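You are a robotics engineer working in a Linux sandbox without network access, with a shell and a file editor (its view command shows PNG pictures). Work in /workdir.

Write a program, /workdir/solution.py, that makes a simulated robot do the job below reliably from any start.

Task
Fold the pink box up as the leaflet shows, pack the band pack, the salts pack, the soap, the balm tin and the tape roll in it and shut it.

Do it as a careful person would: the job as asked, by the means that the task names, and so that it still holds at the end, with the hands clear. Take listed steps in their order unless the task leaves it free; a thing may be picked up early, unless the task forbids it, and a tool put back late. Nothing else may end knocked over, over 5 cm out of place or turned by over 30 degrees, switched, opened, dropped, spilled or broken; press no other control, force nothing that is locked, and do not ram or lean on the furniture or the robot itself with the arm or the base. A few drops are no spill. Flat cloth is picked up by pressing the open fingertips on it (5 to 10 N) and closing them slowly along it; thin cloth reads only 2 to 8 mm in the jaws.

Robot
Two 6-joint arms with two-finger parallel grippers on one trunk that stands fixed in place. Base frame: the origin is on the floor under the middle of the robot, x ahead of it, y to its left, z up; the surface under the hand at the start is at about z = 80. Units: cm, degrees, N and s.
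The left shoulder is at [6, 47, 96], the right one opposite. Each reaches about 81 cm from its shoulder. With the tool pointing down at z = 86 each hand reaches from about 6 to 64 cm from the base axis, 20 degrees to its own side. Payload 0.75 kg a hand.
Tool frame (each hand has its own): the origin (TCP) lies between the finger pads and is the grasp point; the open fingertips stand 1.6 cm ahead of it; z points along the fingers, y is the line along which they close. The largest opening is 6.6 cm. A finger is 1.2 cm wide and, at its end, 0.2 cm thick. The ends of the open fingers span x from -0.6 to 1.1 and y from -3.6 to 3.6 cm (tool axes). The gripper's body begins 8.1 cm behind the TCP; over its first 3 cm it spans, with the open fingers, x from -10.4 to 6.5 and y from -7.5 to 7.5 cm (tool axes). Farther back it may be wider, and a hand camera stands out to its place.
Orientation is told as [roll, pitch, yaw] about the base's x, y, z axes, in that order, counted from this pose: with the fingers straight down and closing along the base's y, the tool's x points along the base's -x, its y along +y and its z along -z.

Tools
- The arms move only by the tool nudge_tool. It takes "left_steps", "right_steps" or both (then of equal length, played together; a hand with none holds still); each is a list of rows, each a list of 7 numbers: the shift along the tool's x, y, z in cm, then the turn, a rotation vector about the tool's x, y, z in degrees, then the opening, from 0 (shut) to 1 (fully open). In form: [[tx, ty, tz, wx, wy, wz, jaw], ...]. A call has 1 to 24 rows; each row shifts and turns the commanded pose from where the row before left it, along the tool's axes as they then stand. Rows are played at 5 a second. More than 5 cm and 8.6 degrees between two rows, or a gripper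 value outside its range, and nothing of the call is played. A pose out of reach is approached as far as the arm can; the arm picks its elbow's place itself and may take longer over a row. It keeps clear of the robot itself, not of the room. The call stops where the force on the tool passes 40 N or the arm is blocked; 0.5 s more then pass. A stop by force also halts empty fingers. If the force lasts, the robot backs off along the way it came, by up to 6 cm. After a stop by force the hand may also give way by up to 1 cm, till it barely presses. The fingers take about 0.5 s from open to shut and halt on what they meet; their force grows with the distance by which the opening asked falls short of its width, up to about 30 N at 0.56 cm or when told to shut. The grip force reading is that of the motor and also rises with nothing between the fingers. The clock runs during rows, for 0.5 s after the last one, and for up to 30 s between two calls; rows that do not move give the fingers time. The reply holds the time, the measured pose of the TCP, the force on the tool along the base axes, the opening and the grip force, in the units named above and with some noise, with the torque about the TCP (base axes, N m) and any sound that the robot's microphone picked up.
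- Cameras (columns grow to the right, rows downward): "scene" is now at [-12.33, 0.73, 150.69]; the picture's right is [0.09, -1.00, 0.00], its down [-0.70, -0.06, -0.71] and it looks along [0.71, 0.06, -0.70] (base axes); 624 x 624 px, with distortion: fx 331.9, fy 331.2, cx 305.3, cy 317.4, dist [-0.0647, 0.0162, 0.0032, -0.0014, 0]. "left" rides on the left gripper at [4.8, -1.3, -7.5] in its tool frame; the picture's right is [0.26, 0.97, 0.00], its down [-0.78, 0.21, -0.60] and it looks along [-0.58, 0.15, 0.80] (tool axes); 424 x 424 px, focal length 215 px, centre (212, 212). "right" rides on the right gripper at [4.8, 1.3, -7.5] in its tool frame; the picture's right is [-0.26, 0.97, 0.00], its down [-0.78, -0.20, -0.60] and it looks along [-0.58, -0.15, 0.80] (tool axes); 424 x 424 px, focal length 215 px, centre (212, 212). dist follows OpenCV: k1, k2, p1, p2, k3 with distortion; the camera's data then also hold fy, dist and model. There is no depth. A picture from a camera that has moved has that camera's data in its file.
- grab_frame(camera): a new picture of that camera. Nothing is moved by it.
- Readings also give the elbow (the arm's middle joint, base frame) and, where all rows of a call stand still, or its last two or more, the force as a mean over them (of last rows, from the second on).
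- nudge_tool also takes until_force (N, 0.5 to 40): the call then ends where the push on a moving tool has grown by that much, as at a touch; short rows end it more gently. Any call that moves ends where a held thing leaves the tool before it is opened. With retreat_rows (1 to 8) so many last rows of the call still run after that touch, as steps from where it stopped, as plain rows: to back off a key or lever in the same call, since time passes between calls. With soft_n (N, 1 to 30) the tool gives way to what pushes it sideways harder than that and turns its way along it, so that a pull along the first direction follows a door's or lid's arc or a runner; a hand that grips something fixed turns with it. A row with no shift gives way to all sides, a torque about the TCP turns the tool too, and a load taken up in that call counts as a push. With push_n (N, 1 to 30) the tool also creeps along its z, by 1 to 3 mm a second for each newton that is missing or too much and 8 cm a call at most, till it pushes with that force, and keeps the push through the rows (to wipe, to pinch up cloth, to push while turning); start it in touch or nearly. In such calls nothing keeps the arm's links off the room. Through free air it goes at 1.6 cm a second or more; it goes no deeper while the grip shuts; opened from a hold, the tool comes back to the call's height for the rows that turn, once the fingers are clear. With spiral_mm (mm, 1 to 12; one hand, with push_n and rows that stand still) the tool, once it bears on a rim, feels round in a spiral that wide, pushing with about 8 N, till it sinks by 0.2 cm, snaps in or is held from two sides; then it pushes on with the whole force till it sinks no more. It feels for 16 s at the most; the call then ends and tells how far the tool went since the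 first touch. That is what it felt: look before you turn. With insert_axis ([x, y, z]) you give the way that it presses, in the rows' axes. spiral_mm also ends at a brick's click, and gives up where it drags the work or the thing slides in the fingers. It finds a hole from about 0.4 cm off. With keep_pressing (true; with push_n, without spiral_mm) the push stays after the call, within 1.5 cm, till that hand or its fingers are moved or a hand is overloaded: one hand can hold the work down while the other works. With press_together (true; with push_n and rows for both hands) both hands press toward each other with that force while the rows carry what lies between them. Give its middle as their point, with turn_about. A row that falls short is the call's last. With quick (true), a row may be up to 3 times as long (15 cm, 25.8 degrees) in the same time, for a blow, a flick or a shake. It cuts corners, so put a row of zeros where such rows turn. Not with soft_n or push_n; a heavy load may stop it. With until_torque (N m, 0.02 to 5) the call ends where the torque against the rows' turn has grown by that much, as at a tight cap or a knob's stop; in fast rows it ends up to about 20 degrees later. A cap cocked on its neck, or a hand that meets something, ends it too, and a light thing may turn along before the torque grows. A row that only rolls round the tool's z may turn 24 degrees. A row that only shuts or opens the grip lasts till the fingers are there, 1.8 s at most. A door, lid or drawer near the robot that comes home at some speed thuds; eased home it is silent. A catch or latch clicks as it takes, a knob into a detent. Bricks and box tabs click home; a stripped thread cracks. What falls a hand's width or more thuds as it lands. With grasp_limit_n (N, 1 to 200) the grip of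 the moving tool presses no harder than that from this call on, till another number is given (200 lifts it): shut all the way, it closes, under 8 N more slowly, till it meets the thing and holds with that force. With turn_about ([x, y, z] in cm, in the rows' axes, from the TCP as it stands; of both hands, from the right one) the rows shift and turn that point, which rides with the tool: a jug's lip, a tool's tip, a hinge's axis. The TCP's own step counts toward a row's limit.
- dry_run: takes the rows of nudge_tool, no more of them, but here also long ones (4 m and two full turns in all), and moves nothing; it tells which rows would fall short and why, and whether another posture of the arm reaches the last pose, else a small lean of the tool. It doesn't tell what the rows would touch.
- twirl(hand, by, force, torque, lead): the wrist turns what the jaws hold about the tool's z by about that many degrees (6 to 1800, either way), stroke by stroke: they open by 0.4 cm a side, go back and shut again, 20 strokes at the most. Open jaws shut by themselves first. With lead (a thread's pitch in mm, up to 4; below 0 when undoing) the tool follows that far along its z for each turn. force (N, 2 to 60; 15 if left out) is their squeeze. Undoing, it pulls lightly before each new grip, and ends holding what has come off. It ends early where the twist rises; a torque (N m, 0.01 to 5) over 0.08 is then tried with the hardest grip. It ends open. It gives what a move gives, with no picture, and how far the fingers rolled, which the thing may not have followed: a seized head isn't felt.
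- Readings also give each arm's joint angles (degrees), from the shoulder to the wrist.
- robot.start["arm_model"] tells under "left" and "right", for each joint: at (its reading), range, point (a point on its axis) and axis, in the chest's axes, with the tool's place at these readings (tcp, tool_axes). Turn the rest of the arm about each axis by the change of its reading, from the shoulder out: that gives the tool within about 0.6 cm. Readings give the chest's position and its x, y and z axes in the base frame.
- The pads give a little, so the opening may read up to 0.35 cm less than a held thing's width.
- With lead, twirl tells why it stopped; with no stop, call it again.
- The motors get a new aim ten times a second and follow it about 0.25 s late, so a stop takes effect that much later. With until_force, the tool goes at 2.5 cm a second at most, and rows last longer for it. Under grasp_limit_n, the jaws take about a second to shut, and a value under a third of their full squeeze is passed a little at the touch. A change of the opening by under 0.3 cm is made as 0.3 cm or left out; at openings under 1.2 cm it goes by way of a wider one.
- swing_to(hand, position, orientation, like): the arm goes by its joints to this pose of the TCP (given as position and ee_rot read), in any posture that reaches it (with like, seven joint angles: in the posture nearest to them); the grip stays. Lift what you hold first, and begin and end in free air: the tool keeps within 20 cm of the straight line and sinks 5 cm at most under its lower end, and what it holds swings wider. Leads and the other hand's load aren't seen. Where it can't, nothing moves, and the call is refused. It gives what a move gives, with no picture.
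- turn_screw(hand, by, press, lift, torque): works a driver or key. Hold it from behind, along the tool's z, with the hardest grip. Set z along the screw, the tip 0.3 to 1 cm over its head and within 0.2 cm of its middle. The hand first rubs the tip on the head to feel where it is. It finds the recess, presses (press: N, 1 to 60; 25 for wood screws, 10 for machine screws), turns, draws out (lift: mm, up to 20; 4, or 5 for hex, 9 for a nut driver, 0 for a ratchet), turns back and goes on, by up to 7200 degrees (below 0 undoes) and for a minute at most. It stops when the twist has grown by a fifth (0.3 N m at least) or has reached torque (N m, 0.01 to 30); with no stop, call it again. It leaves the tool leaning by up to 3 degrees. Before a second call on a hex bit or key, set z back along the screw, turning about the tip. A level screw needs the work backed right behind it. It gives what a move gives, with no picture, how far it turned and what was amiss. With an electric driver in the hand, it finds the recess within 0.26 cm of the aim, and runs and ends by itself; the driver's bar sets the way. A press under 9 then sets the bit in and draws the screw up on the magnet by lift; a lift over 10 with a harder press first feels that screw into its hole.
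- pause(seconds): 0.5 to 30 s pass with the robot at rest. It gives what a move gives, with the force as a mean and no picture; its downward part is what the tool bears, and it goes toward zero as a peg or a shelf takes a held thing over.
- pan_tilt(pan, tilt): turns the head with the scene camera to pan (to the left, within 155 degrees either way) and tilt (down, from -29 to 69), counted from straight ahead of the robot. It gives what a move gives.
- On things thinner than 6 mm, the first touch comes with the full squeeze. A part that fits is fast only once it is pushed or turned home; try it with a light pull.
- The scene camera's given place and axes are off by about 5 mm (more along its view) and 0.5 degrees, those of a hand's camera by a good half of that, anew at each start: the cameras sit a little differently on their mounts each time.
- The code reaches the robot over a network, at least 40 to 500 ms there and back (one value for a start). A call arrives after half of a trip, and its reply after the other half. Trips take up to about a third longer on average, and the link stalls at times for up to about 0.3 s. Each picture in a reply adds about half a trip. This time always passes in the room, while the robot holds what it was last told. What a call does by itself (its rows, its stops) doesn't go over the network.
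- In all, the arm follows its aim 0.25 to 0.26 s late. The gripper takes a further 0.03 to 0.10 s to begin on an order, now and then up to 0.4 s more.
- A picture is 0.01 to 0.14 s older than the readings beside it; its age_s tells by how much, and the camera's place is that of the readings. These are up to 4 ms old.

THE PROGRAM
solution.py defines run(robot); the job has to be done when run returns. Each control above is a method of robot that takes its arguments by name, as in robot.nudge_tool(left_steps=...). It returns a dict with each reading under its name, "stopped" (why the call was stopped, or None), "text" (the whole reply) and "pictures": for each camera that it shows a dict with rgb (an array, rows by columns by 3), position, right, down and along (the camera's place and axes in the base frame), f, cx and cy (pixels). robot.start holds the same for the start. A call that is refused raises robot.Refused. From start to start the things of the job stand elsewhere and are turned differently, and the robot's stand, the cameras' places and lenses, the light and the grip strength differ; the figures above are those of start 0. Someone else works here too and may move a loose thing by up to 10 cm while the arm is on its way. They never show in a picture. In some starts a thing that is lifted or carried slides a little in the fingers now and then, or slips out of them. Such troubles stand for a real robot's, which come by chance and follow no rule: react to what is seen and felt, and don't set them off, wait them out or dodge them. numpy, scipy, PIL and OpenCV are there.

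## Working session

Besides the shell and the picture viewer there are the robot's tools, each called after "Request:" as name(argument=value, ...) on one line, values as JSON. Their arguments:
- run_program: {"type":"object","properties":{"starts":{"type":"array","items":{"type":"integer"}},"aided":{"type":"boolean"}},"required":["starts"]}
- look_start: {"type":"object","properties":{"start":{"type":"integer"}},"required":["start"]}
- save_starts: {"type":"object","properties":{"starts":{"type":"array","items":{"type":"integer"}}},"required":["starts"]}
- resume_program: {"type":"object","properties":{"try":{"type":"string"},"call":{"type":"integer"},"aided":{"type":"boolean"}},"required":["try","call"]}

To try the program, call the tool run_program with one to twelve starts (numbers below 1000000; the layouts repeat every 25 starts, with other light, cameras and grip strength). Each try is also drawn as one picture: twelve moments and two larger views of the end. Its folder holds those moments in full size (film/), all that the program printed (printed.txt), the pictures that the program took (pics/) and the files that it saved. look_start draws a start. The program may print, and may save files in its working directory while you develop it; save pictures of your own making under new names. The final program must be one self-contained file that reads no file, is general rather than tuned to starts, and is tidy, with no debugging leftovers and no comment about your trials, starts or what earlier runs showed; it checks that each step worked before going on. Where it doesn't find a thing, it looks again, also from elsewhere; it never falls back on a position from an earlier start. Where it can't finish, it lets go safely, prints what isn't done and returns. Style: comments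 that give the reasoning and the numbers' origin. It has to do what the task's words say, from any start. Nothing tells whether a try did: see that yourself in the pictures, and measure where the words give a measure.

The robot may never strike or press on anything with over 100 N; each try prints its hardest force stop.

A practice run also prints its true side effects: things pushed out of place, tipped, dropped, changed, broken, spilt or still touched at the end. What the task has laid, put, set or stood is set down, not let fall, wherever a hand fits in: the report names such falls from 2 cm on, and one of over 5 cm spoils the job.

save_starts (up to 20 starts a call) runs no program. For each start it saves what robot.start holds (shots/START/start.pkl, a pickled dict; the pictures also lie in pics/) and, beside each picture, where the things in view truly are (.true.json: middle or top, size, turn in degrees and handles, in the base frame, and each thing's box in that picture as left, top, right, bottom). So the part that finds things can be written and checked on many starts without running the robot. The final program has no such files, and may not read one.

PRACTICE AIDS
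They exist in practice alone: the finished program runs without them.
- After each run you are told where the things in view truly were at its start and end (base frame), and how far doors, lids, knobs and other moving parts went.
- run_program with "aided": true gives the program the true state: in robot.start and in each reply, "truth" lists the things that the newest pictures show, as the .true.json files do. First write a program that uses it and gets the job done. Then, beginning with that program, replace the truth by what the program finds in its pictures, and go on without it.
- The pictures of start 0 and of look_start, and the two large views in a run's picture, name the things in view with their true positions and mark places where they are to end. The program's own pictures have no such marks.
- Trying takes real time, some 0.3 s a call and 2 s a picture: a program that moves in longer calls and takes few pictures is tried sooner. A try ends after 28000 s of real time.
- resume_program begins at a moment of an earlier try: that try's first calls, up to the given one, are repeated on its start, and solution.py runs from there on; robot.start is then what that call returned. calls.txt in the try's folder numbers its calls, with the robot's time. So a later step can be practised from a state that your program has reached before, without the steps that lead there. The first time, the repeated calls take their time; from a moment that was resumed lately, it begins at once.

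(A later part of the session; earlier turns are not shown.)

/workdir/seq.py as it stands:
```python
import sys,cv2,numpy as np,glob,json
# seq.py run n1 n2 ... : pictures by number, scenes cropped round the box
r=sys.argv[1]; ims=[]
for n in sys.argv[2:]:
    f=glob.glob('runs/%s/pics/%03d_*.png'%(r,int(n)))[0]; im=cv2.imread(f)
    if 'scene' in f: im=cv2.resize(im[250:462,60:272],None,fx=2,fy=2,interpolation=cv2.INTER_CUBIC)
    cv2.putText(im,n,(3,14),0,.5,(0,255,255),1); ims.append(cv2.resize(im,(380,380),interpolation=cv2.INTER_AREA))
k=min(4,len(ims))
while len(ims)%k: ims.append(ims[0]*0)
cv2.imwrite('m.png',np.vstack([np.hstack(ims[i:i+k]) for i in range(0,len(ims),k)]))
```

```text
truly, at the start (base frame, cm): pink box middle [45.1, 36.5, 80.1], turned -1.0 degrees; band pack middle [52.2, 6.0, 81.5], turned -85.0 degrees; pink box inside top [45.1, 36.7, 80.3], turned -1.0 degrees; salts pack middle [44.8, 6.0, 81.6], turned -92.0 degrees; soap middle [37.5, 5.7, 81.3], turned -86.0 degrees; balm tin middle [49.0, -3.9, 81.3], turned -88.0 degrees; tape roll middle [40.5, -4.1, 81.6], turned -88.0 degrees; dark goods tray middle [44.8, 1.2, 80.5], turned -88.0 degrees; pink box left side middle [31.5, 36.8, 80.1], turned to -0.0 degrees (shut 90.0, open 0.0); pink box back wall middle [45.4, 47.1, 80.1], turned to -0.0 degrees (shut 90.0, open 0.0); pink box left back ear middle [31.8, 47.4, 80.1], turned to 0.0 degrees (shut 90.0, open 0.0); pink box front wall middle [44.9, 25.9, 80.1], turned to -0.0 degrees (shut 90.0, open 0.0); pink box left front ear middle [31.3, 26.1, 80.1], turned to -0.0 degrees (shut 90.0, open 0.0); pink box wall top middle [44.8, 23.1, 80.1], turned to -0.0 degrees (shut 90.0, open 0.0); pink box lid middle [45.6, 57.2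, 80.1], turned to 0.0 degrees (shut 90.0, open 0.0); pink box left lid wing middle [33.0, 57.8, 80.1], turned to 0.0 degrees (shut 90.0, open 0.0)
truly, at the end (base frame, cm): pink box inside top [40.1, 26.2, 80.3], turned 2.0 degrees; pink box back wall middle [39.8, 34.3, 82.6], turned to 87.6 degrees (shut 90.0, open 0.0); pink box lid middle [40.1, 26.7, 84.7], turned to 94.8 degrees (shut 90.0, open 0.0); pink box left side middle [29.0, 25.6, 82.6], turned to 91.5 degrees (shut 90.0, open 0.0); pink box wall top middle [40.4, 18.2, 85.0], turned to 93.7 degrees (shut 90.0, open 0.0); pink box right side middle [51.3, 26.4, 82.6], turned to 89.7 degrees (shut 90.0, open 0.0); pink box lid flap middle [40.4, 19.0, 82.4], turned to 84.9 degrees (shut 90.0, open 0.0); pink box inner wall middle [40.4, 18.6, 82.6], turned to 85.5 degrees (shut 90.0, open 0.0); pink box front wall middle [40.4, 17.8, 82.6], turned to 89.4 degrees (shut 90.0, open 0.0); middle bench drawer middle [55.0, 35.0, 66.8], slid to 0.0 (shut 0.0, open 36.0); dark goods tray middle [44.8, 1.2, 80.5], turned -88.0 degrees; strap ring middle [59.7, -14.5, 80.2], turned 0.0 degrees
truly, parts that move: pink box left side turns from 90 (shut) to 0 (open) degrees: -0 at the start, -0 to 150 on the way, 91.5 at the end; pink box back wall turns from 90 (shut) to 0 (open) degrees: -0 at the start, -0.7 to 90.6 on the way, 87.6 at the end; pink box left back ear turns from 90 (shut) to 0 (open) degrees: 0 at the start, -42.2 to 162.5 on the way, 89.5 at the end; pink box front wall turns from 90 (shut) to 0 (open) degrees: -0 at the start, -0.1 to 90.6 on the way, 89.4 at the end; pink box left front ear turns from 90 (shut) to 0 (open) degrees: -0 at the start, -42.3 to 144.4 on the way, 89.6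 at the end; pink box wall top turns from 90 (shut) to 0 (open) degrees: -0 at the start, -0.1 to 146.7 on the way, 93.7 at the end; pink box lid turns from 90 (shut) to 0 (open) degrees: 0 at the start, -2.1 to 94.8 on the way, 94.8 at the end; pink box left lid wing turns from 90 (shut) to 0 (open) degrees: 0 at the start, 0 to 168.4 on the way, 99.2 at the end
Trying to fold in the near ears: the box has crept away.
The box is folded, packed and shut.

start 541: the program ran to its end; ended at 1370 s after 795 calls; force stops 0; side effects: none; picture: runs/118_start541/film.png
truly, at the start (base frame, cm): pink box middle [49.6, 24.3, 80.1], turned -3.0 degrees; band pack middle [48.5, -4.4, 81.5], turned -87.0 degrees; pink box inside top [49.6, 24.5, 80.3], turned -3.0 degrees; salts pack middle [41.1, -4.2, 81.6], turned -94.0 degrees; soap middle [33.8, -4.3, 81.3], turned -88.0 degrees; balm tin middle [45.0, -14.2, 81.3], turned -90.0 degrees; tape roll middle [36.5, -14.2, 81.6], turned -90.0 degrees; dark goods tray middle [41.0, -9.0, 80.5], turned -90.0 degrees; add key middle [58.1, -10.5, 85.9], slid to -0.0 (shut 0.0, open 0.2); start key middle [58.1, -14.5, 85.9], slid to -0.0 (shut 0.0, open 0.2); clear key middle [58.1, -18.5, 85.9], slid to -0.0 (shut 0.0, open 0.2); hold timer middle [57.5, -14.5, 82.9], turned -90.0 degrees; pink box inner wall middle [48.7, 8.2, 80.1], turned to -0.0 degrees (shut 90.0, open 0.0); pink box left front ear middle [35.4, 14.3, 80.1], turned to -0.0 degrees (shut 90.0, open 0.0); strap ring middle [54.7, -24.5, 80.2], turned 0.0 degrees; pink box wall top middle [48.9, 10.9, 80.1], turned to -0.0 degrees (shut 90.0, open 0.0)
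truly, at the end (base frame, cm): pink box inside top [40.3, 20.7, 80.3], turned 2.0 degrees; pink box back wall middle [40.0, 28.8, 82.6], turned to 87.6 degrees (shut 90.0, open 0.0); pink box lid middle [40.3, 21.2, 84.7], turned to 94.8 degrees (shut 90.0, open 0.0); pink box left side middle [29.2, 20.1, 82.6], turned to 91.2 degrees (shut 90.0, open 0.0); pink box right side middle [51.5, 20.9, 82.6], turned to 89.7 degrees (shut 90.0, open 0.0); pink box wall top middle [40.6, 12.7, 85.0], turned to 92.7 degrees (shut 90.0, open 0.0); pink box lid flap middle [40.5, 13.5, 82.4], turned to 84.9 degrees (shut 90.0, open 0.0); pink box inner wall middle [40.5, 13.0, 82.6], turned to 86.4 degrees (shut 90.0, open 0.0); pink box front wall middle [40.6, 12.3, 82.6], turned to 89.4 degrees (shut 90.0, open 0.0); middle bench drawer middle [50.0, 25.0, 66.8], slid to 0.0 (shut 0.0, open 36.0); strap ring middle [54.7, -24.5, 80.2], turned 0.0 degrees; clear key middle [58.1, -18.5, 85.9], slid to -0.0 (shut 0.0, open 0.2); dark goods tray middle [41.1, -9.1, 80.5], turned -90.0 degrees; start key middle [58.1, -14.5, 85.9], slid to -0.0 (shut 0.0, open 0.2); hold timer middle [57.5, -14.5, 82.9], turned -90.0 degrees; add key middle [58.1, -10.5, 85.9], slid to -0.0 (shut 0.0, open 0.2)
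truly, parts that move: add key slides from 0 (shut) to 2 (open) mm: -0 at the start, -0 to -0 on the way, -0 at the end; start key slides from 0 (shut) to 2 (open) mm: -0 at the start, -0 to -0 on the way, -0 at the end; clear key slides from 0 (shut) to 2 (open) mm: -0 at the start, -0 to -0 on the way, -0 at the end; pink box inner wall turns from 90 (shut) to 0 (open) degrees: -0 at the start, -1.2 to 109.7 on the way, 86.4 at the end; pink box left front ear turns from 90 (shut) to 0 (open) degrees: -0 at the start, -52.1 to 148 on the way, 89.6 at the end; pink box wall top turns from 90 (shut) to 0 (open) degrees: -0 at the start, -0 to 148.9 on the way, 92.7 at the end; pink box left side turns from 90 (shut) to 0 (open) degrees: 0 at the start, 0 to 152.7 on the way, 91.2 at the end; pink box left back ear turns from 90 (shut) to 0 (open) degrees: 0 at the start, -52.1 to 162.3 on the way, 89.5 at the end
Trying to fold up the far side: the box has crept away.
Trying to fold in the near ears: the box has crept away.
The box is folded, packed and shut.

start 542: the program ran to its end; ended at 1510 s after 863 calls; force stops 1, the hardest at 40 N; side effects: none; picture: runs/118_start542/film.png
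truly, at the start (base frame, cm): pink box middle [43.5, 21.1, 80.1], turned 21.0 degrees; band pack middle [48.0, -9.2, 81.5], turned -89.0 degrees; pink box inside top [43.4, 21.3, 80.3], turned 21.0 degrees; salts pack middle [40.6, -8.7, 81.6], turned -96.0 degrees; soap middle [33.3, -8.5, 81.3], turned -90.0 degrees; balm tin middle [44.1, -18.8, 81.3], turned -92.0 degrees; tape roll middle [35.6, -18.5, 81.6], turned -92.0 degrees; dark goods tray middle [40.3, -13.5, 80.5], turned -92.0 degrees; pink box left front ear middle [34.6, 6.2, 80.1], turned to -0.0 degrees (shut 90.0, open 0.0); pink box left side middle [30.8, 16.2, 80.1], turned to 0.0 degrees (shut 90.0, open 0.0); add key middle [58.1, -15.5, 85.9], slid to -0.0 (shut 0.0, open 0.2); start key middle [58.1, -19.5, 85.9], slid to -0.0 (shut 0.0, open 0.2); pink box left back ear middle [27.0, 26.1, 80.1], turned to 0.0 degrees (shut 90.0, open 0.0); clear key middle [58.1, -23.5, 85.9], slid to -0.0 (shut 0.0, open 0.2); hold timer middle [57.5, -19.5, 82.9], turned -90.0 degrees; pink box front wall middle [47.3, 11.2, 80.1], turned to -0.0 degrees (shut 90.0, open 0.0)
truly, at the end (base frame, cm): pink box inside top [40.6, 20.4, 80.3], turned 0.0 degrees; pink box back wall middle [40.6, 28.5, 82.6], turned to 87.6 degrees (shut 90.0, open 0.0); pink box lid middle [40.6, 21.0, 84.7], turned to 94.8 degrees (shut 90.0, open 0.0); pink box left side middle [29.5, 20.2, 82.6], turned to 90.5 degrees (shut 90.0, open 0.0); pink box wall top middle [40.6, 12.4, 85.0], turned to 92.5 degrees (shut 90.0, open 0.0); pink box right side middle [51.8, 20.3, 82.6], turned to 89.7 degrees (shut 90.0, open 0.0); pink box lid flap middle [40.6, 13.2, 82.4], turned to 84.8 degrees (shut 90.0, open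 0.0); pink box inner wall middle [40.6, 12.8, 82.6], turned to 86.7 degrees (shut 90.0, open 0.0); pink box front wall middle [40.6, 12.1, 82.6], turned to 89.4 degrees (shut 90.0, open 0.0); dark goods tray middle [40.3, -13.5, 80.5], turned -92.0 degrees; middle bench drawer middle [50.0, 20.0, 66.8], slid to 0.0 (shut 0.0, open 36.0); strap ring middle [54.7, -29.5, 80.2], turned 0.0 degrees; clear key middle [58.1, -23.5, 85.9], slid to -0.0 (shut 0.0, open 0.2); start key middle [58.1, -19.5, 85.9], slid to -0.0 (shut 0.0, open 0.2); hold timer middle [57.5, -19.5, 82.9], turned -90.0 degrees; add key middle [58.1, -15.5, 85.9], slid to -0.0 (shut 0.0, open 0.2)
truly, parts that move: pink box left front ear turns from 90 (shut) to 0 (open) degrees: -0 at the start, -42.7 to 149.3 on the way, 89.6 at the end; pink box left side turns from 90 (shut) to 0 (open) degrees: 0 at the start, 0 to 150.2 on the way, 90.5 at the end; add key slides from 0 (shut) to 2 (open) mm: -0 at the start, -0 to -0 on the way, -0 at the end; start key slides from 0 (shut) to 2 (open) mm: -0 at the start, -0 to -0 on the way, -0 at the end; pink box left back ear turns from 90 (shut) to 0 (open) degrees: 0 at the start, -42.6 to 170.5 on the way, 89.5 at the end; clear key slides from 0 (shut) to 2 (open) mm: -0 at the start, -0 to -0 on the way, -0 at the end; pink box front wall turns from 90 (shut) to 0 (open) degrees: -0 at the start, -0.1 to 90.6 on the way, 89.4 at the end; pink box wall top turns from 90 (shut) to 0 (open) degrees: -0 at the start, -0.1 to 145.3 on the way, 92.5 at the end
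Trying to fold in the near ears: the box has crept away.
Trying to crease the front wall's top: the box has crept away.
The box is folded, packed and shut.

start 543: the program ran to its end; ended at 1553 s after 784 calls; force stops 1, the hardest at 40 N; side effects: none; picture: runs/118_start543/film.png
truly, at the start (base frame, cm): pink box middle [45.0, 18.4, 80.1], turned 6.0 degrees; band pack middle [34.2, -12.8, 81.5], turned 10.0 degrees; pink box inside top [45.0, 18.5, 80.3], turned 6.0 degrees; salts pack middle [34.9, -20.2, 81.6], turned 3.0 degrees; soap middle [35.9, -27.4, 81.3], turned 9.0 degrees; balm tin middle [44.4, -15.1, 81.3], turned 7.0 degrees; tape roll middle [45.4, -23.5, 81.6], turned 7.0 degrees; pink box left front ear middle [32.6, 6.3, 80.1], turned to -0.0 degrees (shut 90.0, open 0.0); pink box left side middle [31.5, 17.0, 80.1], turned to 0.0 degrees (shut 90.0, open 0.0); dark goods tray middle [39.7, -19.7, 80.5], turned 7.0 degrees; pink box front wall middle [46.1, 7.8, 80.1], turned to -0.0 degrees (shut 90.0, open 0.0); pink box wall top middle [46.3, 5.0, 80.1], turned to -0.0 degrees (shut 90.0, open 0.0); pink box inner wall middle [46.6, 2.3, 80.1], turned to -0.0 degrees (shut 90.0, open 0.0); pink box left back ear middle [30.5, 27.6, 80.1], turned to 0.0 degrees (shut 90.0, open 0.0); start key middle [58.1, -19.5, 85.9], slid to -0.0 (shut 0.0, open 0.2); clear key middle [58.1, -23.5, 85.9], slid to -0.0 (shut 0.0, open 0.2)
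truly, at the end (base frame, cm): pink box middle [40.0, 20.3, 80.2], turned -1.0 degrees; band pack middle [34.2, -12.8, 81.5], turned 10.0 degrees; pink box inside top [40.0, 20.4, 80.3], turned -1.0 degrees; salts pack middle [34.9, -20.2, 81.6], turned 3.0 degrees; soap middle [35.9, -27.4, 81.3], turned 9.0 degrees; balm tin middle [44.4, -15.1, 81.3], turned 7.0 degrees; tape roll middle [45.4, -23.5, 81.6], turned 7.0 degrees; pink box inner wall middle [39.8, 11.6, 85.0], turned to 75.1 degrees (shut 90.0, open 0.0); pink box right side middle [51.2, 20.0, 82.6], turned to 89.2 degrees (shut 90.0, open 0.0); pink box wall top middle [39.8, 9.2, 84.4], turned to 44.6 degrees (shut 90.0, open 0.0); pink box front wall middle [39.8, 10.6, 82.1], turned to 52.4 degrees (shut 90.0, open 0.0); pink box right back ear middle [48.7, 28.8, 82.6], turned to 71.3 degrees (shut 90.0, open 0.0); pink box left front ear middle [31.6, 12.5, 82.6], turned to 86.8 degrees (shut 90.0, open 0.0); pink box left side middle [28.8, 20.5, 82.6], turned to 89.2 degrees (shut 90.0, open 0.0); pink box back wall middle [40.2, 30.9, 80.2], turned to -0.0 degrees (shut 90.0, open 0.0); pink box left back ear middle [31.6, 29.2, 82.6], turned to 71.1 degrees (shut 90.0, open 0.0)
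truly, parts that move: pink box left front ear turns from 90 (shut) to 0 (open) degrees: -0 at the start, -42.9 to 151.2 on the way, 86.8 at the end; pink box left side turns from 90 (shut) to 0 (open) degrees: 0 at the start, 0 to 150.2 on the way, 89.2 at the end; pink box front wall turns from 90 (shut) to 0 (open) degrees: -0 at the start, -1 to 90.9 on the way, 52.4 at the end; pink box wall top turns from 90 (shut) to 0 (open) degrees: -0 at the start, -0.1 to 148.5 on the way, 44.6 at the end; pink box inner wall turns from 90 (shut) to 0 (open) degrees: -0 at the start, -1.7 to 137.7 on the way, 75.1 at the end; pink box left back ear turns from 90 (shut) to 0 (open) degrees: 0 at the start, -42.8 to 132.6 on the way, 71.1 at the end; start key slides from 0 (shut) to 2 (open) mm: -0 at the start, -0 to -0 on the way, -0 at the end; clear key slides from 0 (shut) to 2 (open) mm: -0 at the start, -0 to -0 on the way, -0 at the end
Trying to crease the front wall's top: the box has crept away.
Trying to roll the front wall over: the front wall has sprung back.
Trying to roll the front wall over: the front wall has sprung back.
Trying to roll the front wall over: the front wall has sprung back.
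Trying to roll the front wall over: the front wall has sprung back.
Trying to roll the front wall over: the front wall has sprung back.
Trying to roll the front wall over: the front wall has sprung back.
Trying to roll the front wall over: the front wall has sprung back.
Not done: roll the front wall over; square the far back ear; fold up the far wing; fold up the flap; square the near back ear; fold up the near wing; pack the goods; shut the lid.

start 544: the program ran to its end; ended at 1484 s after 766 calls; force stops 1, the hardest at 40 N; side effects: none; picture: runs/118_start544/film.png
truly, at the start (base frame, cm): pink box middle [45.1, 25.2, 80.1], turned 14.0 degrees; band pack middle [43.5, -4.4, 81.5], turned -87.0 degrees; pink box inside top [45.0, 25.4, 80.3], turned 14.0 degrees; salts pack middle [36.1, -4.2, 81.6], turned -94.0 degrees; soap middle [28.8, -4.3, 81.3], turned -88.0 degrees; balm tin middle [40.0, -14.2, 81.3], turned -90.0 degrees; tape roll middle [31.5, -14.2, 81.6], turned -90.0 degrees; dark goods tray middle [36.0, -9.0, 80.5], turned -90.0 degrees; add key middle [53.1, -10.5, 85.9], slid to -0.0 (shut 0.0, open 0.2); start key middle [53.1, -14.5, 85.9], slid to -0.0 (shut 0.0, open 0.2); clear key middle [53.1, -18.5, 85.9], slid to -0.0 (shut 0.0, open 0.2); hold timer middle [52.5, -14.5, 82.9], turned -90.0 degrees; pink box left front ear middle [34.4, 11.6, 80.1], turned to -0.0 degrees (shut 90.0, open 0.0); pink box left side middle [31.8, 22.0, 80.1], turned to 0.0 degrees (shut 90.0, open 0.0); pink box inner wall middle [48.9, 9.5, 80.1], turned to -0.0 degrees (shut 90.0, open 0.0); strap ring middle [49.7, -24.5, 80.2], turned 0.0 degrees
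truly, at the end (base frame, cm): pink box inside top [40.9, 19.8, 80.3], turned 1.0 degrees; pink box back wall middle [40.7, 27.9, 82.6], turned to 87.6 degrees (shut 90.0, open 0.0); pink box lid middle [40.8, 20.3, 84.7], turned to 94.8 degrees (shut 90.0, open 0.0); pink box left side middle [29.7, 19.5, 82.6], turned to 90.6 degrees (shut 90.0, open 0.0); pink box wall top middle [41.0, 11.8, 85.0], turned to 93.1 degrees (shut 90.0, open 0.0); pink box right side middle [52.0, 19.8, 82.6], turned to 89.7 degrees (shut 90.0, open 0.0); pink box lid flap middle [41.0, 12.6, 82.4], turned to 84.9 degrees (shut 90.0, open 0.0); pink box inner wall middle [41.0, 12.2, 82.6], turned to 86.0 degrees (shut 90.0, open 0.0); pink box front wall middle [41.0, 11.5, 82.6], turned to 89.4 degrees (shut 90.0, open 0.0); middle bench drawer middle [45.0, 25.0, 66.8], slid to 0.0 (shut 0.0, open 36.0); strap ring middle [49.7, -24.5, 80.2], turned 0.0 degrees; clear key middle [53.1, -18.5, 85.9], slid to -0.0 (shut 0.0, open 0.2); start key middle [53.1, -14.5, 85.9], slid to -0.0 (shut 0.0, open 0.2); dark goods tray middle [36.1, -9.1, 80.5], turned -90.0 degrees; hold timer middle [52.5, -14.5, 82.9], turned -90.0 degrees; add key middle [53.1, -10.5, 85.9], slid to -0.0 (shut 0.0, open 0.2)
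truly, parts that move: add key slides from 0 (shut) to 2 (open) mm: -0 at the start, -0 to -0 on the way, -0 at the end; start key slides from 0 (shut) to 2 (open) mm: -0 at the start, -0 to -0 on the way, -0 at the end; clear key slides from 0 (shut) to 2 (open) mm: -0 at the start, -0 to -0 on the way, -0 at the end; pink box left front ear turns from 90 (shut) to 0 (open) degrees: -0 at the start, -41.3 to 149.4 on the way, 89.6 at the end; pink box left side turns from 90 (shut) to 0 (open) degrees: 0 at the start, 0 to 149.8 on the way, 90.6 at the end; pink box inner wall turns from 90 (shut) to 0 (open) degrees: -0 at the start, -1.3 to 108.9 on the way, 86 at the end; pink box front wall turns from 90 (shut) to 0 (open) degrees: -0 at the start, -0.1 to 92.1 on the way, 89.4 at the end; pink box left back ear turns from 90 (shut) to 0 (open) degrees: 0 at the start, -41.3 to 160.3 on the way, 89.5 at the end
The box is folded, packed and shut.

start 545: the program ran to its end; ended at 1268 s after 736 calls; force stops 5, the hardest at 45 N; side effects: none; picture: runs/118_start545/film.png
truly, at the start (base frame, cm): pink box middle [50.5, 35.1, 80.1], turned 5.0 degrees; band pack middle [52.7, 6.0, 81.5], turned -89.0 degrees; pink box inside top [50.5, 35.3, 80.3], turned 5.0 degrees; salts pack middle [45.3, 6.6, 81.6], turned -96.0 degrees; soap middle [38.0, 6.8, 81.3], turned -90.0 degrees; balm tin middle [48.8, -3.6, 81.3], turned -92.0 degrees; tape roll middle [40.3, -3.2, 81.6], turned -92.0 degrees; dark goods tray middle [45.0, 1.8, 80.5], turned -92.0 degrees; pink box left side middle [36.9, 33.9, 80.1], turned to 0.0 degrees (shut 90.0, open 0.0); pink box left front ear middle [37.9, 23.2, 80.1], turned to -0.0 degrees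 (shut 90.0, open 0.0); pink box left back ear middle [36.0, 44.4, 80.1], turned to 0.0 degrees (shut 90.0, open 0.0); pink box front wall middle [51.5, 24.6, 80.1], turned to -0.0 degrees (shut 90.0, open 0.0); pink box wall top middle [51.7, 21.8, 80.1], turned to -0.0 degrees (shut 90.0, open 0.0); pink box back wall middle [49.5, 45.7, 80.1], turned to -0.0 degrees (shut 90.0, open 0.0); pink box inner wall middle [52.0, 19.1, 80.1], turned to -0.0 degrees (shut 90.0, open 0.0); start key middle [63.1, -4.5, 85.9], slid to -0.0 (shut 0.0, open 0.2)
truly, at the end (base frame, cm): pink box inside top [40.7, 26.3, 80.3], turned 0.0 degrees; pink box back wall middle [40.6, 34.3, 82.6], turned to 87.7 degrees (shut 90.0, open 0.0); pink box lid middle [40.7, 26.8, 84.7], turned to 94.8 degrees (shut 90.0, open 0.0); pink box left side middle [29.6, 26.0, 82.6], turned to 91.2 degrees (shut 90.0, open 0.0); pink box wall top middle [40.7, 18.2, 85.0], turned to 91.1 degrees (shut 90.0, open 0.0); pink box right side middle [51.8, 26.2, 82.6], turned to 89.7 degrees (shut 90.0, open 0.0); pink box lid flap middle [40.7, 19.1, 82.4], turned to 85.0 degrees (shut 90.0, open 0.0); pink box inner wall middle [40.7, 18.6, 82.6], turned to 88.1 degrees (shut 90.0, open 0.0); pink box front wall middle [40.7, 17.9, 82.6], turned to 89.4 degrees (shut 90.0, open 0.0); middle bench drawer middle [55.0, 35.0, 66.8], slid to 0.0 (shut 0.0, open 36.0); dark goods tray middle [45.7, 1.4, 80.5], turned -93.0 degrees; strap ring middle [59.7, -14.5, 80.2], turned 0.0 degrees
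truly, parts that move: pink box left side turns from 90 (shut) to 0 (open) degrees: 0 at the start, 0 to 151.8 on the way, 91.2 at the end; pink box left front ear turns from 90 (shut) to 0 (open) degrees: -0 at the start, -48.4 to 136.8 on the way, 89.6 at the end; pink box left back ear turns from 90 (shut) to 0 (open) degrees: 0 at the start, -48.3 to 166.6 on the way, 91.1 at the end; pink box front wall turns from 90 (shut) to 0 (open) degrees: -0 at the start, -0.4 to 90.7 on the way, 89.4 at the end; pink box wall top turns from 90 (shut) to 0 (open) degrees: -0 at the start, -0.1 to 135.1 on the way, 91.1 at the end; pink box back wall turns from 90 (shut) to 0 (open) degrees: -0 at the start, -1 to 90.6 on the way, 87.7 at the end; pink box inner wall turns from 90 (shut) to 0 (open) degrees: -0 at the start, -1.1 to 97.3 on the way, 88.1 at the end; start key slides from 0 (shut) to 2 (open) mm: -0 at the start, -0 to -0 on the way, -0 at the end
Trying to fold in the near ears: the box has crept away.
The box is folded, packed and shut.
```

```bash
cd /workdir; cat > calls.py <<'E'
import sys,glob
r=sys.argv[1]; a,b=int(sys.argv[2]),int(sys.argv[3])
L=[l.split() for l in open('runs/%s/calls.txt'%r)]
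pics=sorted((int(f.split('/')[-1].split('_')[0]),f.split('_')[-1][0]) for f in glob.glob('runs/%s/pics/*.png'%r))[3:]
t0=0;line='';prev=None;i=0;n0=0
for l in L:
    n,t,k=int(l[0]),float(l[1]),l[3]
    if k=='grab_frame':
        line+=' [%d%s]'%pics[i]; i+=1
    else:
        if prev=='grab_frame':
            if a<=n0<=b: print(line)
            line='%d@%.0f:'%(n,t0); n0=n
        line+=' %s%.1f'%('' if k=='nudge_tool' else k[0].upper(),t-t0)
    t0=t;prev=k
E
python3 calls.py 118_start534 240 520; echo; python3 calls.py 118_start543 240 520
```

```text
252@466: 2.2 0.7 1.3 6.6 1.7 2.7 2.2 1.6 [286s] [287l]
262@485: 2.1 0.8 0.8 1.3 6.6 2.6 2.4 1.6 [296s] [297l]
272@504: 2.0 1.3 7.1 2.7 P3.6 2.6 1.6 [305s] [306l]
281@525: 2.1 1.2 4.0 4.4 P3.6 1.0 4.0 2.0 1.0 1.0 [317s] [318l]
293@550: 4.5 [320s] [321l]
296@554: 1.6 1.6 2.1 0.8 1.3 1.4 [328s] [329l]
304@563: 4.5 [331s] [332l]
307@568: 2.5 0.8 0.8 1.2 6.6 3.8 2.2 1.6 [341s] [342l]
317@588: 2.4 1.1 6.6 2.7 2.8 1.6 [349s] [350l]
325@605: 2.4 0.8 1.2 4.6 3.1 P3.6 3.0 1.6 [359s] [360l]
335@626: 5.0 [362s] [363l]
338@631: 1.6 2.9 1.6 [367s] [368l]
343@637: 5.8 3.4 [371s] [372l]
347@647: 1.5 1.6 3.2 0.8 1.3 1.9 [379s] [380l]
355@657: 5.0 [382s] [383l]
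358@662: 1.9 1.2 0.8 1.0 1.0 3.8 [390s] [391r]
366@672: 5.7 [393s] [394r]
369@678: 1.3 0.8 0.8 0.8 3.0 [400s]
375@685: 1.4 [402s]
377@687: 1.8 1.4 1.5 1.8 2.2 0.8 0.8 1.3 2.6 1.0 2.8 1.5 1.3 1.5 2.1 2.1 P3.1 P3.0 P3.1 P3.1 2.2 1.6 P3.1 2.8 1.6 P3.0 P3.1 P3.1 P3.1 3.2 1.6 P3.1 3.5 2.1 3.2 1.1 1.5 1.3 1.4 1.4 1.2 5.9 2.2 [448s]
421@782: 0.9 0.8 1.2 1.8 0.8 0.7 1.0 1.0 4.0 [458s] [459l]
432@794: 1.6 1.7 1.4 0.8 1.3 1.6 [466s] [467l]
440@803: 4.6 [469s] [470l]
443@808: 1.9 1.2 5.4 2.6 [475s] [476r]
449@819: 1.7 [478s] [479r]
452@821: 1.5 0.8 0.9 3.0 [484s]
457@828: 1.5 [486s]
459@829: 1.5 [488s]
461@830: 1.3 1.2 [491s]
464@833: 1.6 1.4 1.4 2.4 2.2 0.8 1.1 4.0 1.6 1.4 1.3 2.5 1.6 3.1 1.7 1.2 1.3 1.4 1.2 1.3 5.4 2.2 [514s]
487@875: 1.2 0.8 1.2 1.8 0.8 0.9 1.0 1.0 2.6 [524s] [525l]
498@887: 1.9 1.2 5.4 2.4 [530s] [531r]
504@898: 1.2 0.9 0.8 0.8 2.9 [537s]
510@905: 1.4 [539s]
512@906: 1.2 1.0 [542s]
515@908: 1.7 1.0 1.6 1.4 1.8 2.2 0.9 0.8 0.8 1.0 1.2 4.0 1.6 0.7 1.4 1.8 1.6 3.2 1.2 1.7 0.8 1.4 1.2 1.1 5.5 2.1 [569s]

241@538: 2.4 1.1 1.2 2.0 3.0 1.5 2.9 2.0 [277s] [278l]
251@555: 2.4 1.0 1.2 1.4 6.8 1.5 6.6 1.5 2.9 3.1 1.8 [291s] [292l]
264@586: 2.6 1.1 1.0 1.4 6.9 2.0 3.0 2.4 1.9 [302s] [303l]
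275@609: 2.5 1.1 1.0 1.5 6.8 2.9 2.7 1.8 [312s] [313l]
285@630: 1.7 1.0 1.3 1.3 1.1 1.4 2.1 1.0 4.1 [323s] [324l]
296@646: 1.9 1.8 2.3 1.1 1.5 1.9 [331s] [332l]
304@658: 4.9 [334s] [335l]
307@663: 2.7 1.5 6.8 2.9 P3.9 2.9 1.9 [343s] [344l]
316@687: 2.5 1.4 4.1 5.2 P3.8 4.7 2.3 [352s] [353l]
325@712: 4.9 [355s] [356l]
328@717: 1.8 1.8 2.2 1.6 2.1 [362s] [363l]
335@728: 4.8 [365s] [366l]
338@734: 2.9 1.1 1.4 2.8 3.6 1.0 2.7 [374s] [375l]
347@750: 2.6 1.2 1.1 1.4 6.9 2.8 2.9 1.8 [384s] [385l]
357@772: 5.3 [387s] [388l]
360@778: 1.9 3.1 1.8 [392s] [393l]
365@785: 6.2 2.9 [396s] [397l]
369@795: 1.9 1.9 1.8 1.0 1.6 1.6 [404s] [405l]
377@806: 5.5 [407s] [408l]
380@812: 2.3 1.0 1.0 1.4 3.9 [414s] [415r]
387@823: 6.1 [417s] [418r]
390@830: 1.6 1.0 1.0 3.3 [423s]
395@837: 1.7 [425s]
397@839: 2.2 2.3 1.6 2.0 2.4 1.1 1.0 1.1 1.0 1.4 3.0 2.0 1.0 2.6 1.9 1.5 1.7 3.1 1.9 P3.3 P3.3 P3.3 P3.4 2.4 1.8 P3.3 3.2 1.8 P3.3 P3.3 P3.3 P3.4 3.4 1.8 P3.3 3.8 1.9 P3.3 P3.4 P3.3 P3.4 3.4 1.5 1.6 1.1 1.6 1.5 1.5 5.7 2.9 [478s]
448@962: 1.3 1.0 1.4 2.0 1.1 1.0 1.2 1.3 2.7 [488s] [489l]
459@976: 2.2 1.1 1.0 1.7 5.6 3.0 [496s] [497r]
467@991: 1.6 1.0 1.3 1.0 3.3 [503s]
473@1000: 1.8 [505s]
475@1002: 1.8 [507s]
477@1004: 1.9 1.3 2.1 1.6 2.0 2.4 1.0 1.1 1.0 1.0 1.4 4.3 1.8 1.5 1.6 2.1 1.8 3.5 1.4 1.9 1.5 1.7 1.4 1.4 5.7 3.0 [534s]
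504@1056: 1.3 1.1 1.4 2.0 1.1 1.0 1.3 1.4 2.9 [544s] [545l]
515@1070: 2.5 1.1 1.4 5.6 3.0 [551s] [552r]
```

```bash
cd /workdir && python3 seq.py 118_start534 318 383 394 402 448 459 467 470 476 491 514 525; cp m.png m1.png; python3 seq.py 118_start543 353 408 418 425 478 489 497 507 534 545 552 552
```

```text
(no output)
```

View /workdir/m1.png

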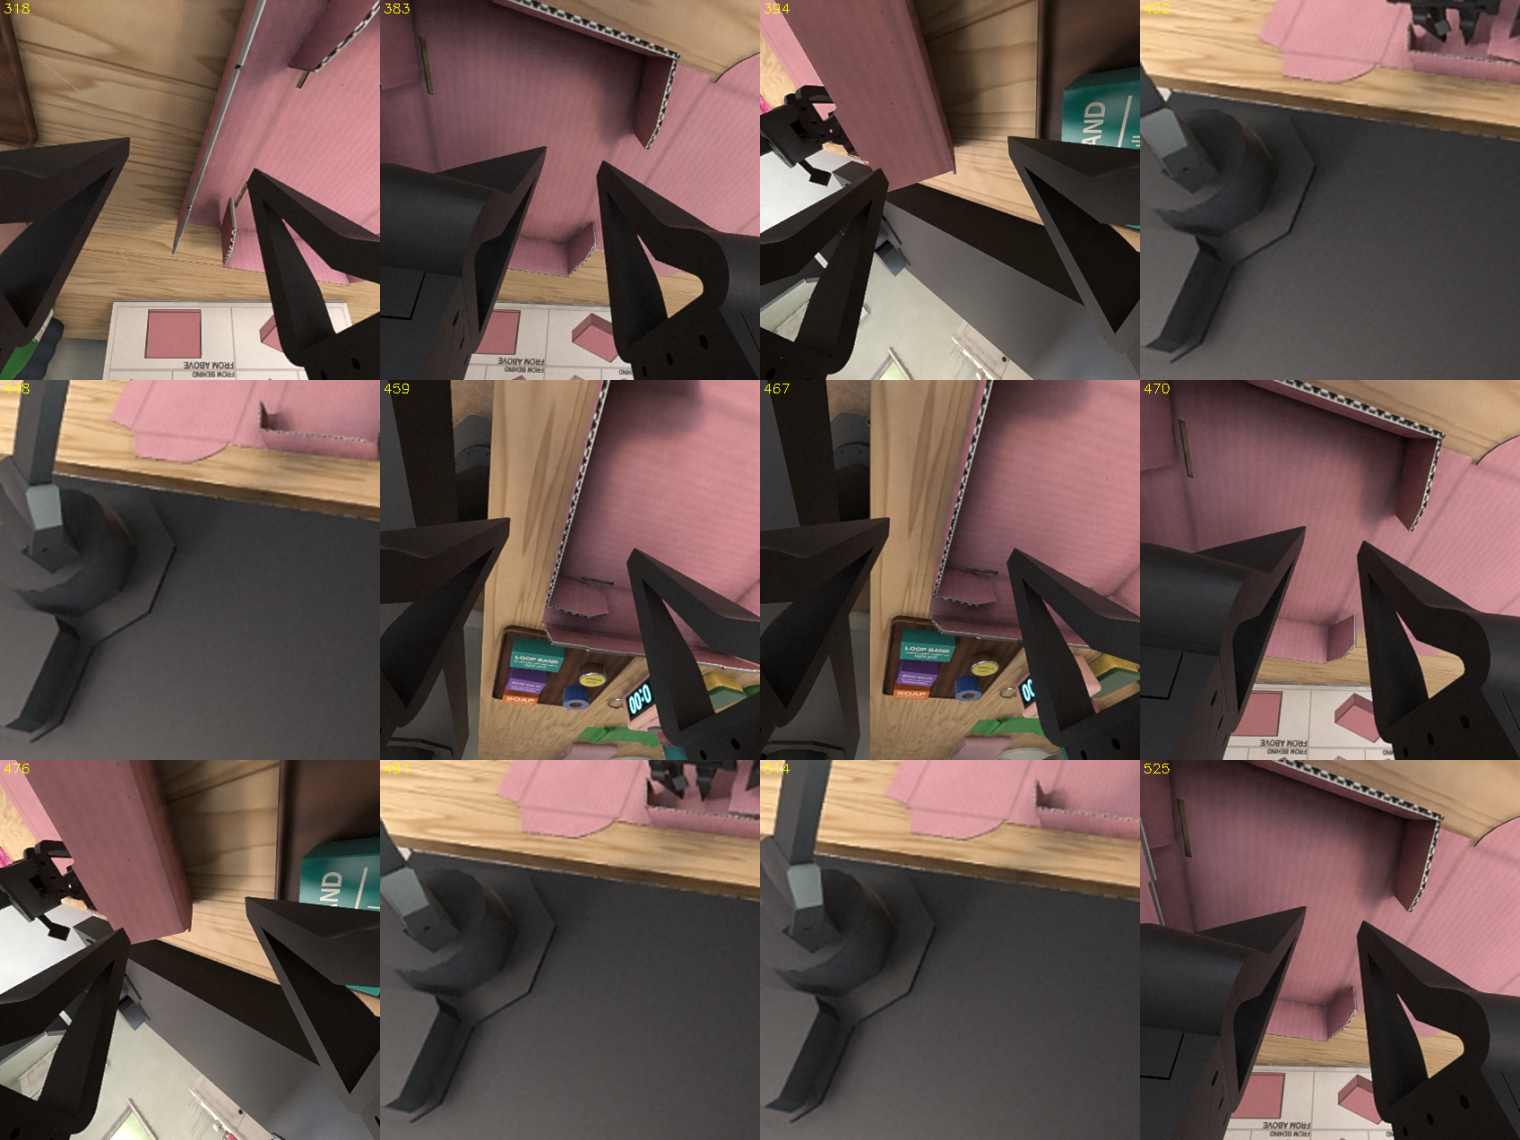

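View /workdir/m.png

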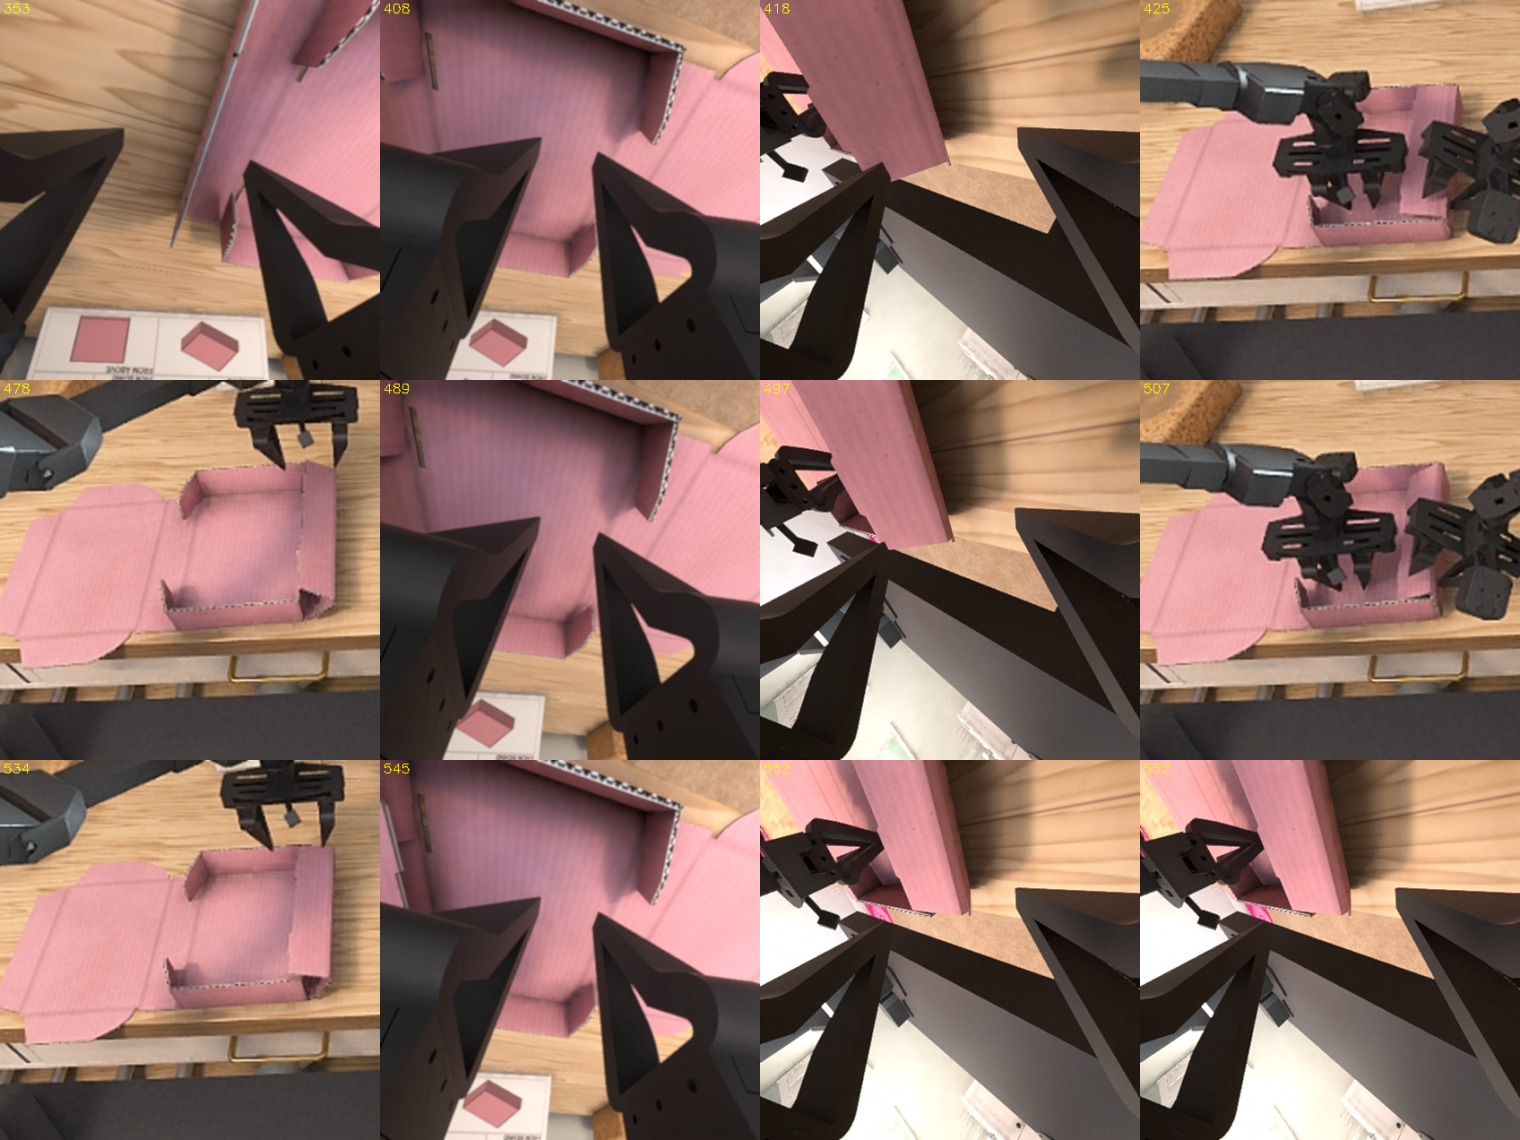

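```bash
cd /workdir && cat > probe.py <<'E'
import numpy as np, cv2
def run(robot):
    r = robot.start; ims = []; t = {}
    print(r['text'].split('\n')[-1][:150])
    for a in ('left', 'right'): print(a, r[a + '_position'], r[a + '_ee_rot'], 'F', r[a + '_force'], 'w', r[a + '_grip_width'], 'gf', r[a + '_finger_force'])
    for c in ('scene', 'left', 'right'):
        g = robot.grab_frame(camera=c); t.update({d['name']: d for d in g['truth']}); p = g['pictures'][c]; im = p['rgb'][..., ::-1]
        if c == 'scene':
            d = np.array([42, 14, 83.]) - p['position']; u = [int(312 + p['f'] * (d @ p[k]) / (d @ p['along'])) for k in ('right', 'down')]
            im = im[u[1] - 70:u[1] + 70, u[0] - 70:u[0] + 70]
        ims.append(cv2.resize(im, (520, 520), interpolation=cv2.INTER_CUBIC))
    cv2.imwrite('probe.png', np.hstack(ims))
    print({k[9:]: (d.get('now'), d['centre']) if 'wall' in k else d.get('now', (d['centre'], d.get('yaw'), d.get('tilt'))) for k, d in t.items() if k.startswith('pink') and 'lid' not in k and 'back' not in k})
E
cp probe.py solution.py
```

```text
(no output)
```

Request:
resume_program(try="118_start534", call=384, aided=true)

```text
start 534: the program crashed; ended at 699 s after 3 calls; force stops 0; side effects: kit box front is still touched; kit box inner is still touched; picture: runs/119_start534/film.png
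truly, at the start (base frame, cm): pink box middle [45.3, 28.3, 80.1], turned 7.0 degrees; band pack middle [29.6, 2.0, 81.5], turned 2.0 degrees; pink box inside top [45.3, 28.5, 80.3], turned 7.0 degrees; salts pack middle [29.3, -5.4, 81.6], turned -5.0 degrees; soap middle [29.3, -12.7, 81.3], turned 1.0 degrees; balm tin middle [39.4, -1.7, 81.3], turned -1.0 degrees; tape roll middle [39.2, -10.2, 81.6], turned -1.0 degrees; dark goods tray middle [34.1, -5.6, 80.5], turned -1.0 degrees; clear key middle [53.1, -8.5, 85.9], slid to -0.0 (shut 0.0, open 0.2); start key middle [53.1, -4.5, 85.9], slid to -0.0 (shut 0.0, open 0.2); add key middle [53.1, -0.5, 85.9], slid to -0.0 (shut 0.0, open 0.2); pink box back wall middle [44.1, 38.8, 80.1], turned to -0.0 degrees (shut 90.0, open 0.0); hold timer middle [52.5, -4.5, 82.9], turned -90.0 degrees; strap ring middle [49.7, -14.5, 80.2], turned 0.0 degrees; pink box left back ear middle [30.6, 37.2, 80.1], turned to 0.0 degrees (shut 90.0, open 0.0); pink box left side middle [31.8, 26.7, 80.1], turned to 0.0 degrees (shut 90.0, open 0.0)
truly, at the end (base frame, cm): pink box middle [39.1, 23.0, 80.1], turned 1.0 degrees; band pack middle [29.6, 2.0, 81.5], turned 2.0 degrees; pink box inside top [39.1, 23.1, 80.3], turned 1.0 degrees; salts pack middle [29.3, -5.4, 81.6], turned -5.0 degrees; soap middle [29.3, -12.7, 81.3], turned 1.0 degrees; balm tin middle [39.4, -1.7, 81.3], turned -1.0 degrees; tape roll middle [39.2, -10.2, 81.6], turned -1.0 degrees; pink box wall top middle [39.2, 15.2, 85.0], turned to 98.9 degrees (shut 90.0, open 0.0); pink box front wall middle [39.2, 14.8, 82.6], turned to 90.5 degrees (shut 90.0, open 0.0); pink box inner wall middle [39.2, 17.8, 84.1], turned to 9.9 degrees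 (shut 90.0, open 0.0); pink box right side middle [50.2, 23.1, 82.6], turned to 91.1 degrees (shut 90.0, open 0.0); pink box left side middle [28.0, 22.8, 82.6], turned to 90.2 degrees (shut 90.0, open 0.0); add key middle [53.1, -0.5, 85.9], slid to -0.0 (shut 0.0, open 0.2); pink box right back ear middle [47.5, 31.8, 82.5], turned to 71.4 degrees (shut 90.0, open 0.0); pink box left back ear middle [30.5, 31.4, 82.6], turned to 73.6 degrees (shut 90.0, open 0.0); start key middle [53.1, -4.5, 85.9], slid to -0.0 (shut 0.0, open 0.2)
truly, parts that move: clear key slides from 0 (shut) to 2 (open) mm: -0 at the start, -0 to -0 on the way, -0 at the end; start key slides from 0 (shut) to 2 (open) mm: -0 at the start, -0 to -0 on the way, -0 at the end; add key slides from 0 (shut) to 2 (open) mm: -0 at the start, -0 to -0 on the way, -0 at the end; pink box back wall turns from 90 (shut) to 0 (open) degrees: -0 at the start, -0.9 to -0 on the way, 0 at the end; pink box left back ear turns from 90 (shut) to 0 (open) degrees: 0 at the start, -41.9 to 141.3 on the way, 73.6 at the end; pink box left side turns from 90 (shut) to 0 (open) degrees: 0 at the start, 0 to 150 on the way, 90.2 at the end; pink box lid turns from 90 (shut) to 0 (open) degrees: 0 at the start, -0.1 to 0.1 on the way, 0 at the end; pink box front wall turns from 90 (shut) to 0 (open) degrees: -0 at the start, -0.2 to 90.6 on the way, 90.5 at the end
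head pan, tilt: [9.6, 60.6]
left [47.44, 15.56, 86.11] [-4.3, 1.5, 3.4] F [1.6, -1.0, 6.0] w 5.9 gf 0.5
right [30.74, 14.75, 84.89] [-41.3, 1.5, -177.1] F [1.0, -3.0, 10.7] w 2.83 gf 3.3
Traceback (most recent call last):
  File "solution.py", line 13, in run
    print({k[9:]: (d.get('now'), d['centre']) if 'wall' in k else d.get('now', (d['centre'], d.get('yaw'), d.get('tilt'))) for k, d in t.items() if k.startswith('pink') and 'lid' not in k and 'back' not in k})
                                                                                ~^^^^^^^^^^
KeyError: 'centre'
```

Request:
resume_program(try="118_start534", call=387, aided=true)

```text
start 534: the program crashed; ended at 705 s after 3 calls; force stops 0; side effects: kit box is still touched; kit box front is still touched; kit box inner is still touched; picture: runs/120_start534/film.png
truly, at the start (base frame, cm): pink box middle [45.3, 28.3, 80.1], turned 7.0 degrees; band pack middle [29.6, 2.0, 81.5], turned 2.0 degrees; pink box inside top [45.3, 28.5, 80.3], turned 7.0 degrees; salts pack middle [29.3, -5.4, 81.6], turned -5.0 degrees; soap middle [29.3, -12.7, 81.3], turned 1.0 degrees; balm tin middle [39.4, -1.7, 81.3], turned -1.0 degrees; tape roll middle [39.2, -10.2, 81.6], turned -1.0 degrees; dark goods tray middle [34.1, -5.6, 80.5], turned -1.0 degrees; clear key middle [53.1, -8.5, 85.9], slid to -0.0 (shut 0.0, open 0.2); start key middle [53.1, -4.5, 85.9], slid to -0.0 (shut 0.0, open 0.2); add key middle [53.1, -0.5, 85.9], slid to -0.0 (shut 0.0, open 0.2); pink box back wall middle [44.1, 38.8, 80.1], turned to -0.0 degrees (shut 90.0, open 0.0); hold timer middle [52.5, -4.5, 82.9], turned -90.0 degrees; strap ring middle [49.7, -14.5, 80.2], turned 0.0 degrees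; pink box left back ear middle [30.6, 37.2, 80.1], turned to 0.0 degrees (shut 90.0, open 0.0); pink box left side middle [31.8, 26.7, 80.1], turned to 0.0 degrees (shut 90.0, open 0.0)
truly, at the end (base frame, cm): pink box middle [39.5, 22.6, 80.1], turned -2.0 degrees; band pack middle [29.6, 2.0, 81.5], turned 2.0 degrees; pink box inside top [39.5, 22.7, 80.3], turned -2.0 degrees; salts pack middle [29.3, -5.4, 81.6], turned -5.0 degrees; soap middle [29.3, -12.7, 81.3], turned 1.0 degrees; balm tin middle [39.4, -1.7, 81.3], turned -1.0 degrees; tape roll middle [39.2, -10.2, 81.6], turned -1.0 degrees; pink box right side middle [50.6, 22.3, 82.6], turned to 91.2 degrees (shut 90.0, open 0.0); pink box inner wall middle [39.3, 16.1, 82.7], turned to 56.7 degrees (shut 90.0, open 0.0); pink box front wall middle [39.2, 14.4, 82.6], turned to 90.5 degrees (shut 90.0, open 0.0); pink box wall top middle [39.3, 14.8, 85.0], turned to 98.9 degrees (shut 90.0, open 0.0); pink box left side middle [28.3, 22.9, 82.6], turned to 90.4 degrees (shut 90.0, open 0.0); pink box right back ear middle [48.2, 31.0, 82.5], turned to 71.4 degrees (shut 90.0, open 0.0); pink box left back ear middle [31.2, 31.4, 82.6], turned to 73.6 degrees (shut 90.0, open 0.0); add key middle [53.1, -0.5, 85.9], slid to -0.0 (shut 0.0, open 0.2); pink box back wall middle [39.8, 33.2, 80.2], turned to 0.0 degrees (shut 90.0, open 0.0)
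truly, parts that move: clear key slides from 0 (shut) to 2 (open) mm: -0 at the start, -0 to -0 on the way, -0 at the end; start key slides from 0 (shut) to 2 (open) mm: -0 at the start, -0 to -0 on the way, -0 at the end; add key slides from 0 (shut) to 2 (open) mm: -0 at the start, -0 to -0 on the way, -0 at the end; pink box back wall turns from 90 (shut) to 0 (open) degrees: -0 at the start, -0 to -0 on the way, 0 at the end; pink box left back ear turns from 90 (shut) to 0 (open) degrees: 0 at the start, 0 to 73.6 on the way, 73.6 at the end; pink box left side turns from 90 (shut) to 0 (open) degrees: 0 at the start, 0 to 90.4 on the way, 90.4 at the end; pink box wall top turns from 90 (shut) to 0 (open) degrees: 98.8 at the start, 98.8 to 99.2 on the way, 98.9 at the end; pink box front wall turns from 90 (shut) to 0 (open) degrees: 90.5 at the start, 90.5 to 90.5 on the way, 90.5 at the end
head pan, tilt: [9.6, 60.6]
left [47.49, 16.04, 82.14] [-3.3, 1.2, 3.7] F [0.2, -0.3, 7.7] w 3.07 gf 2.3
right [30.46, 14.65, 84.23] [-40.6, 1.3, -177.3] F [7.1, 12.4, -4.4] w 2.75 gf 0.4
Traceback (most recent call last):
  File "solution.py", line 13, in run
    print({k[9:]: (d.get('now'), d['centre']) if 'wall' in k else d.get('now', (d['centre'], d.get('yaw'), d.get('tilt'))) for k, d in t.items() if k.startswith('pink') and 'lid' not in k and 'back' not in k})
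                                                                                ~^^^^^^^^^^
KeyError: 'centre'
```

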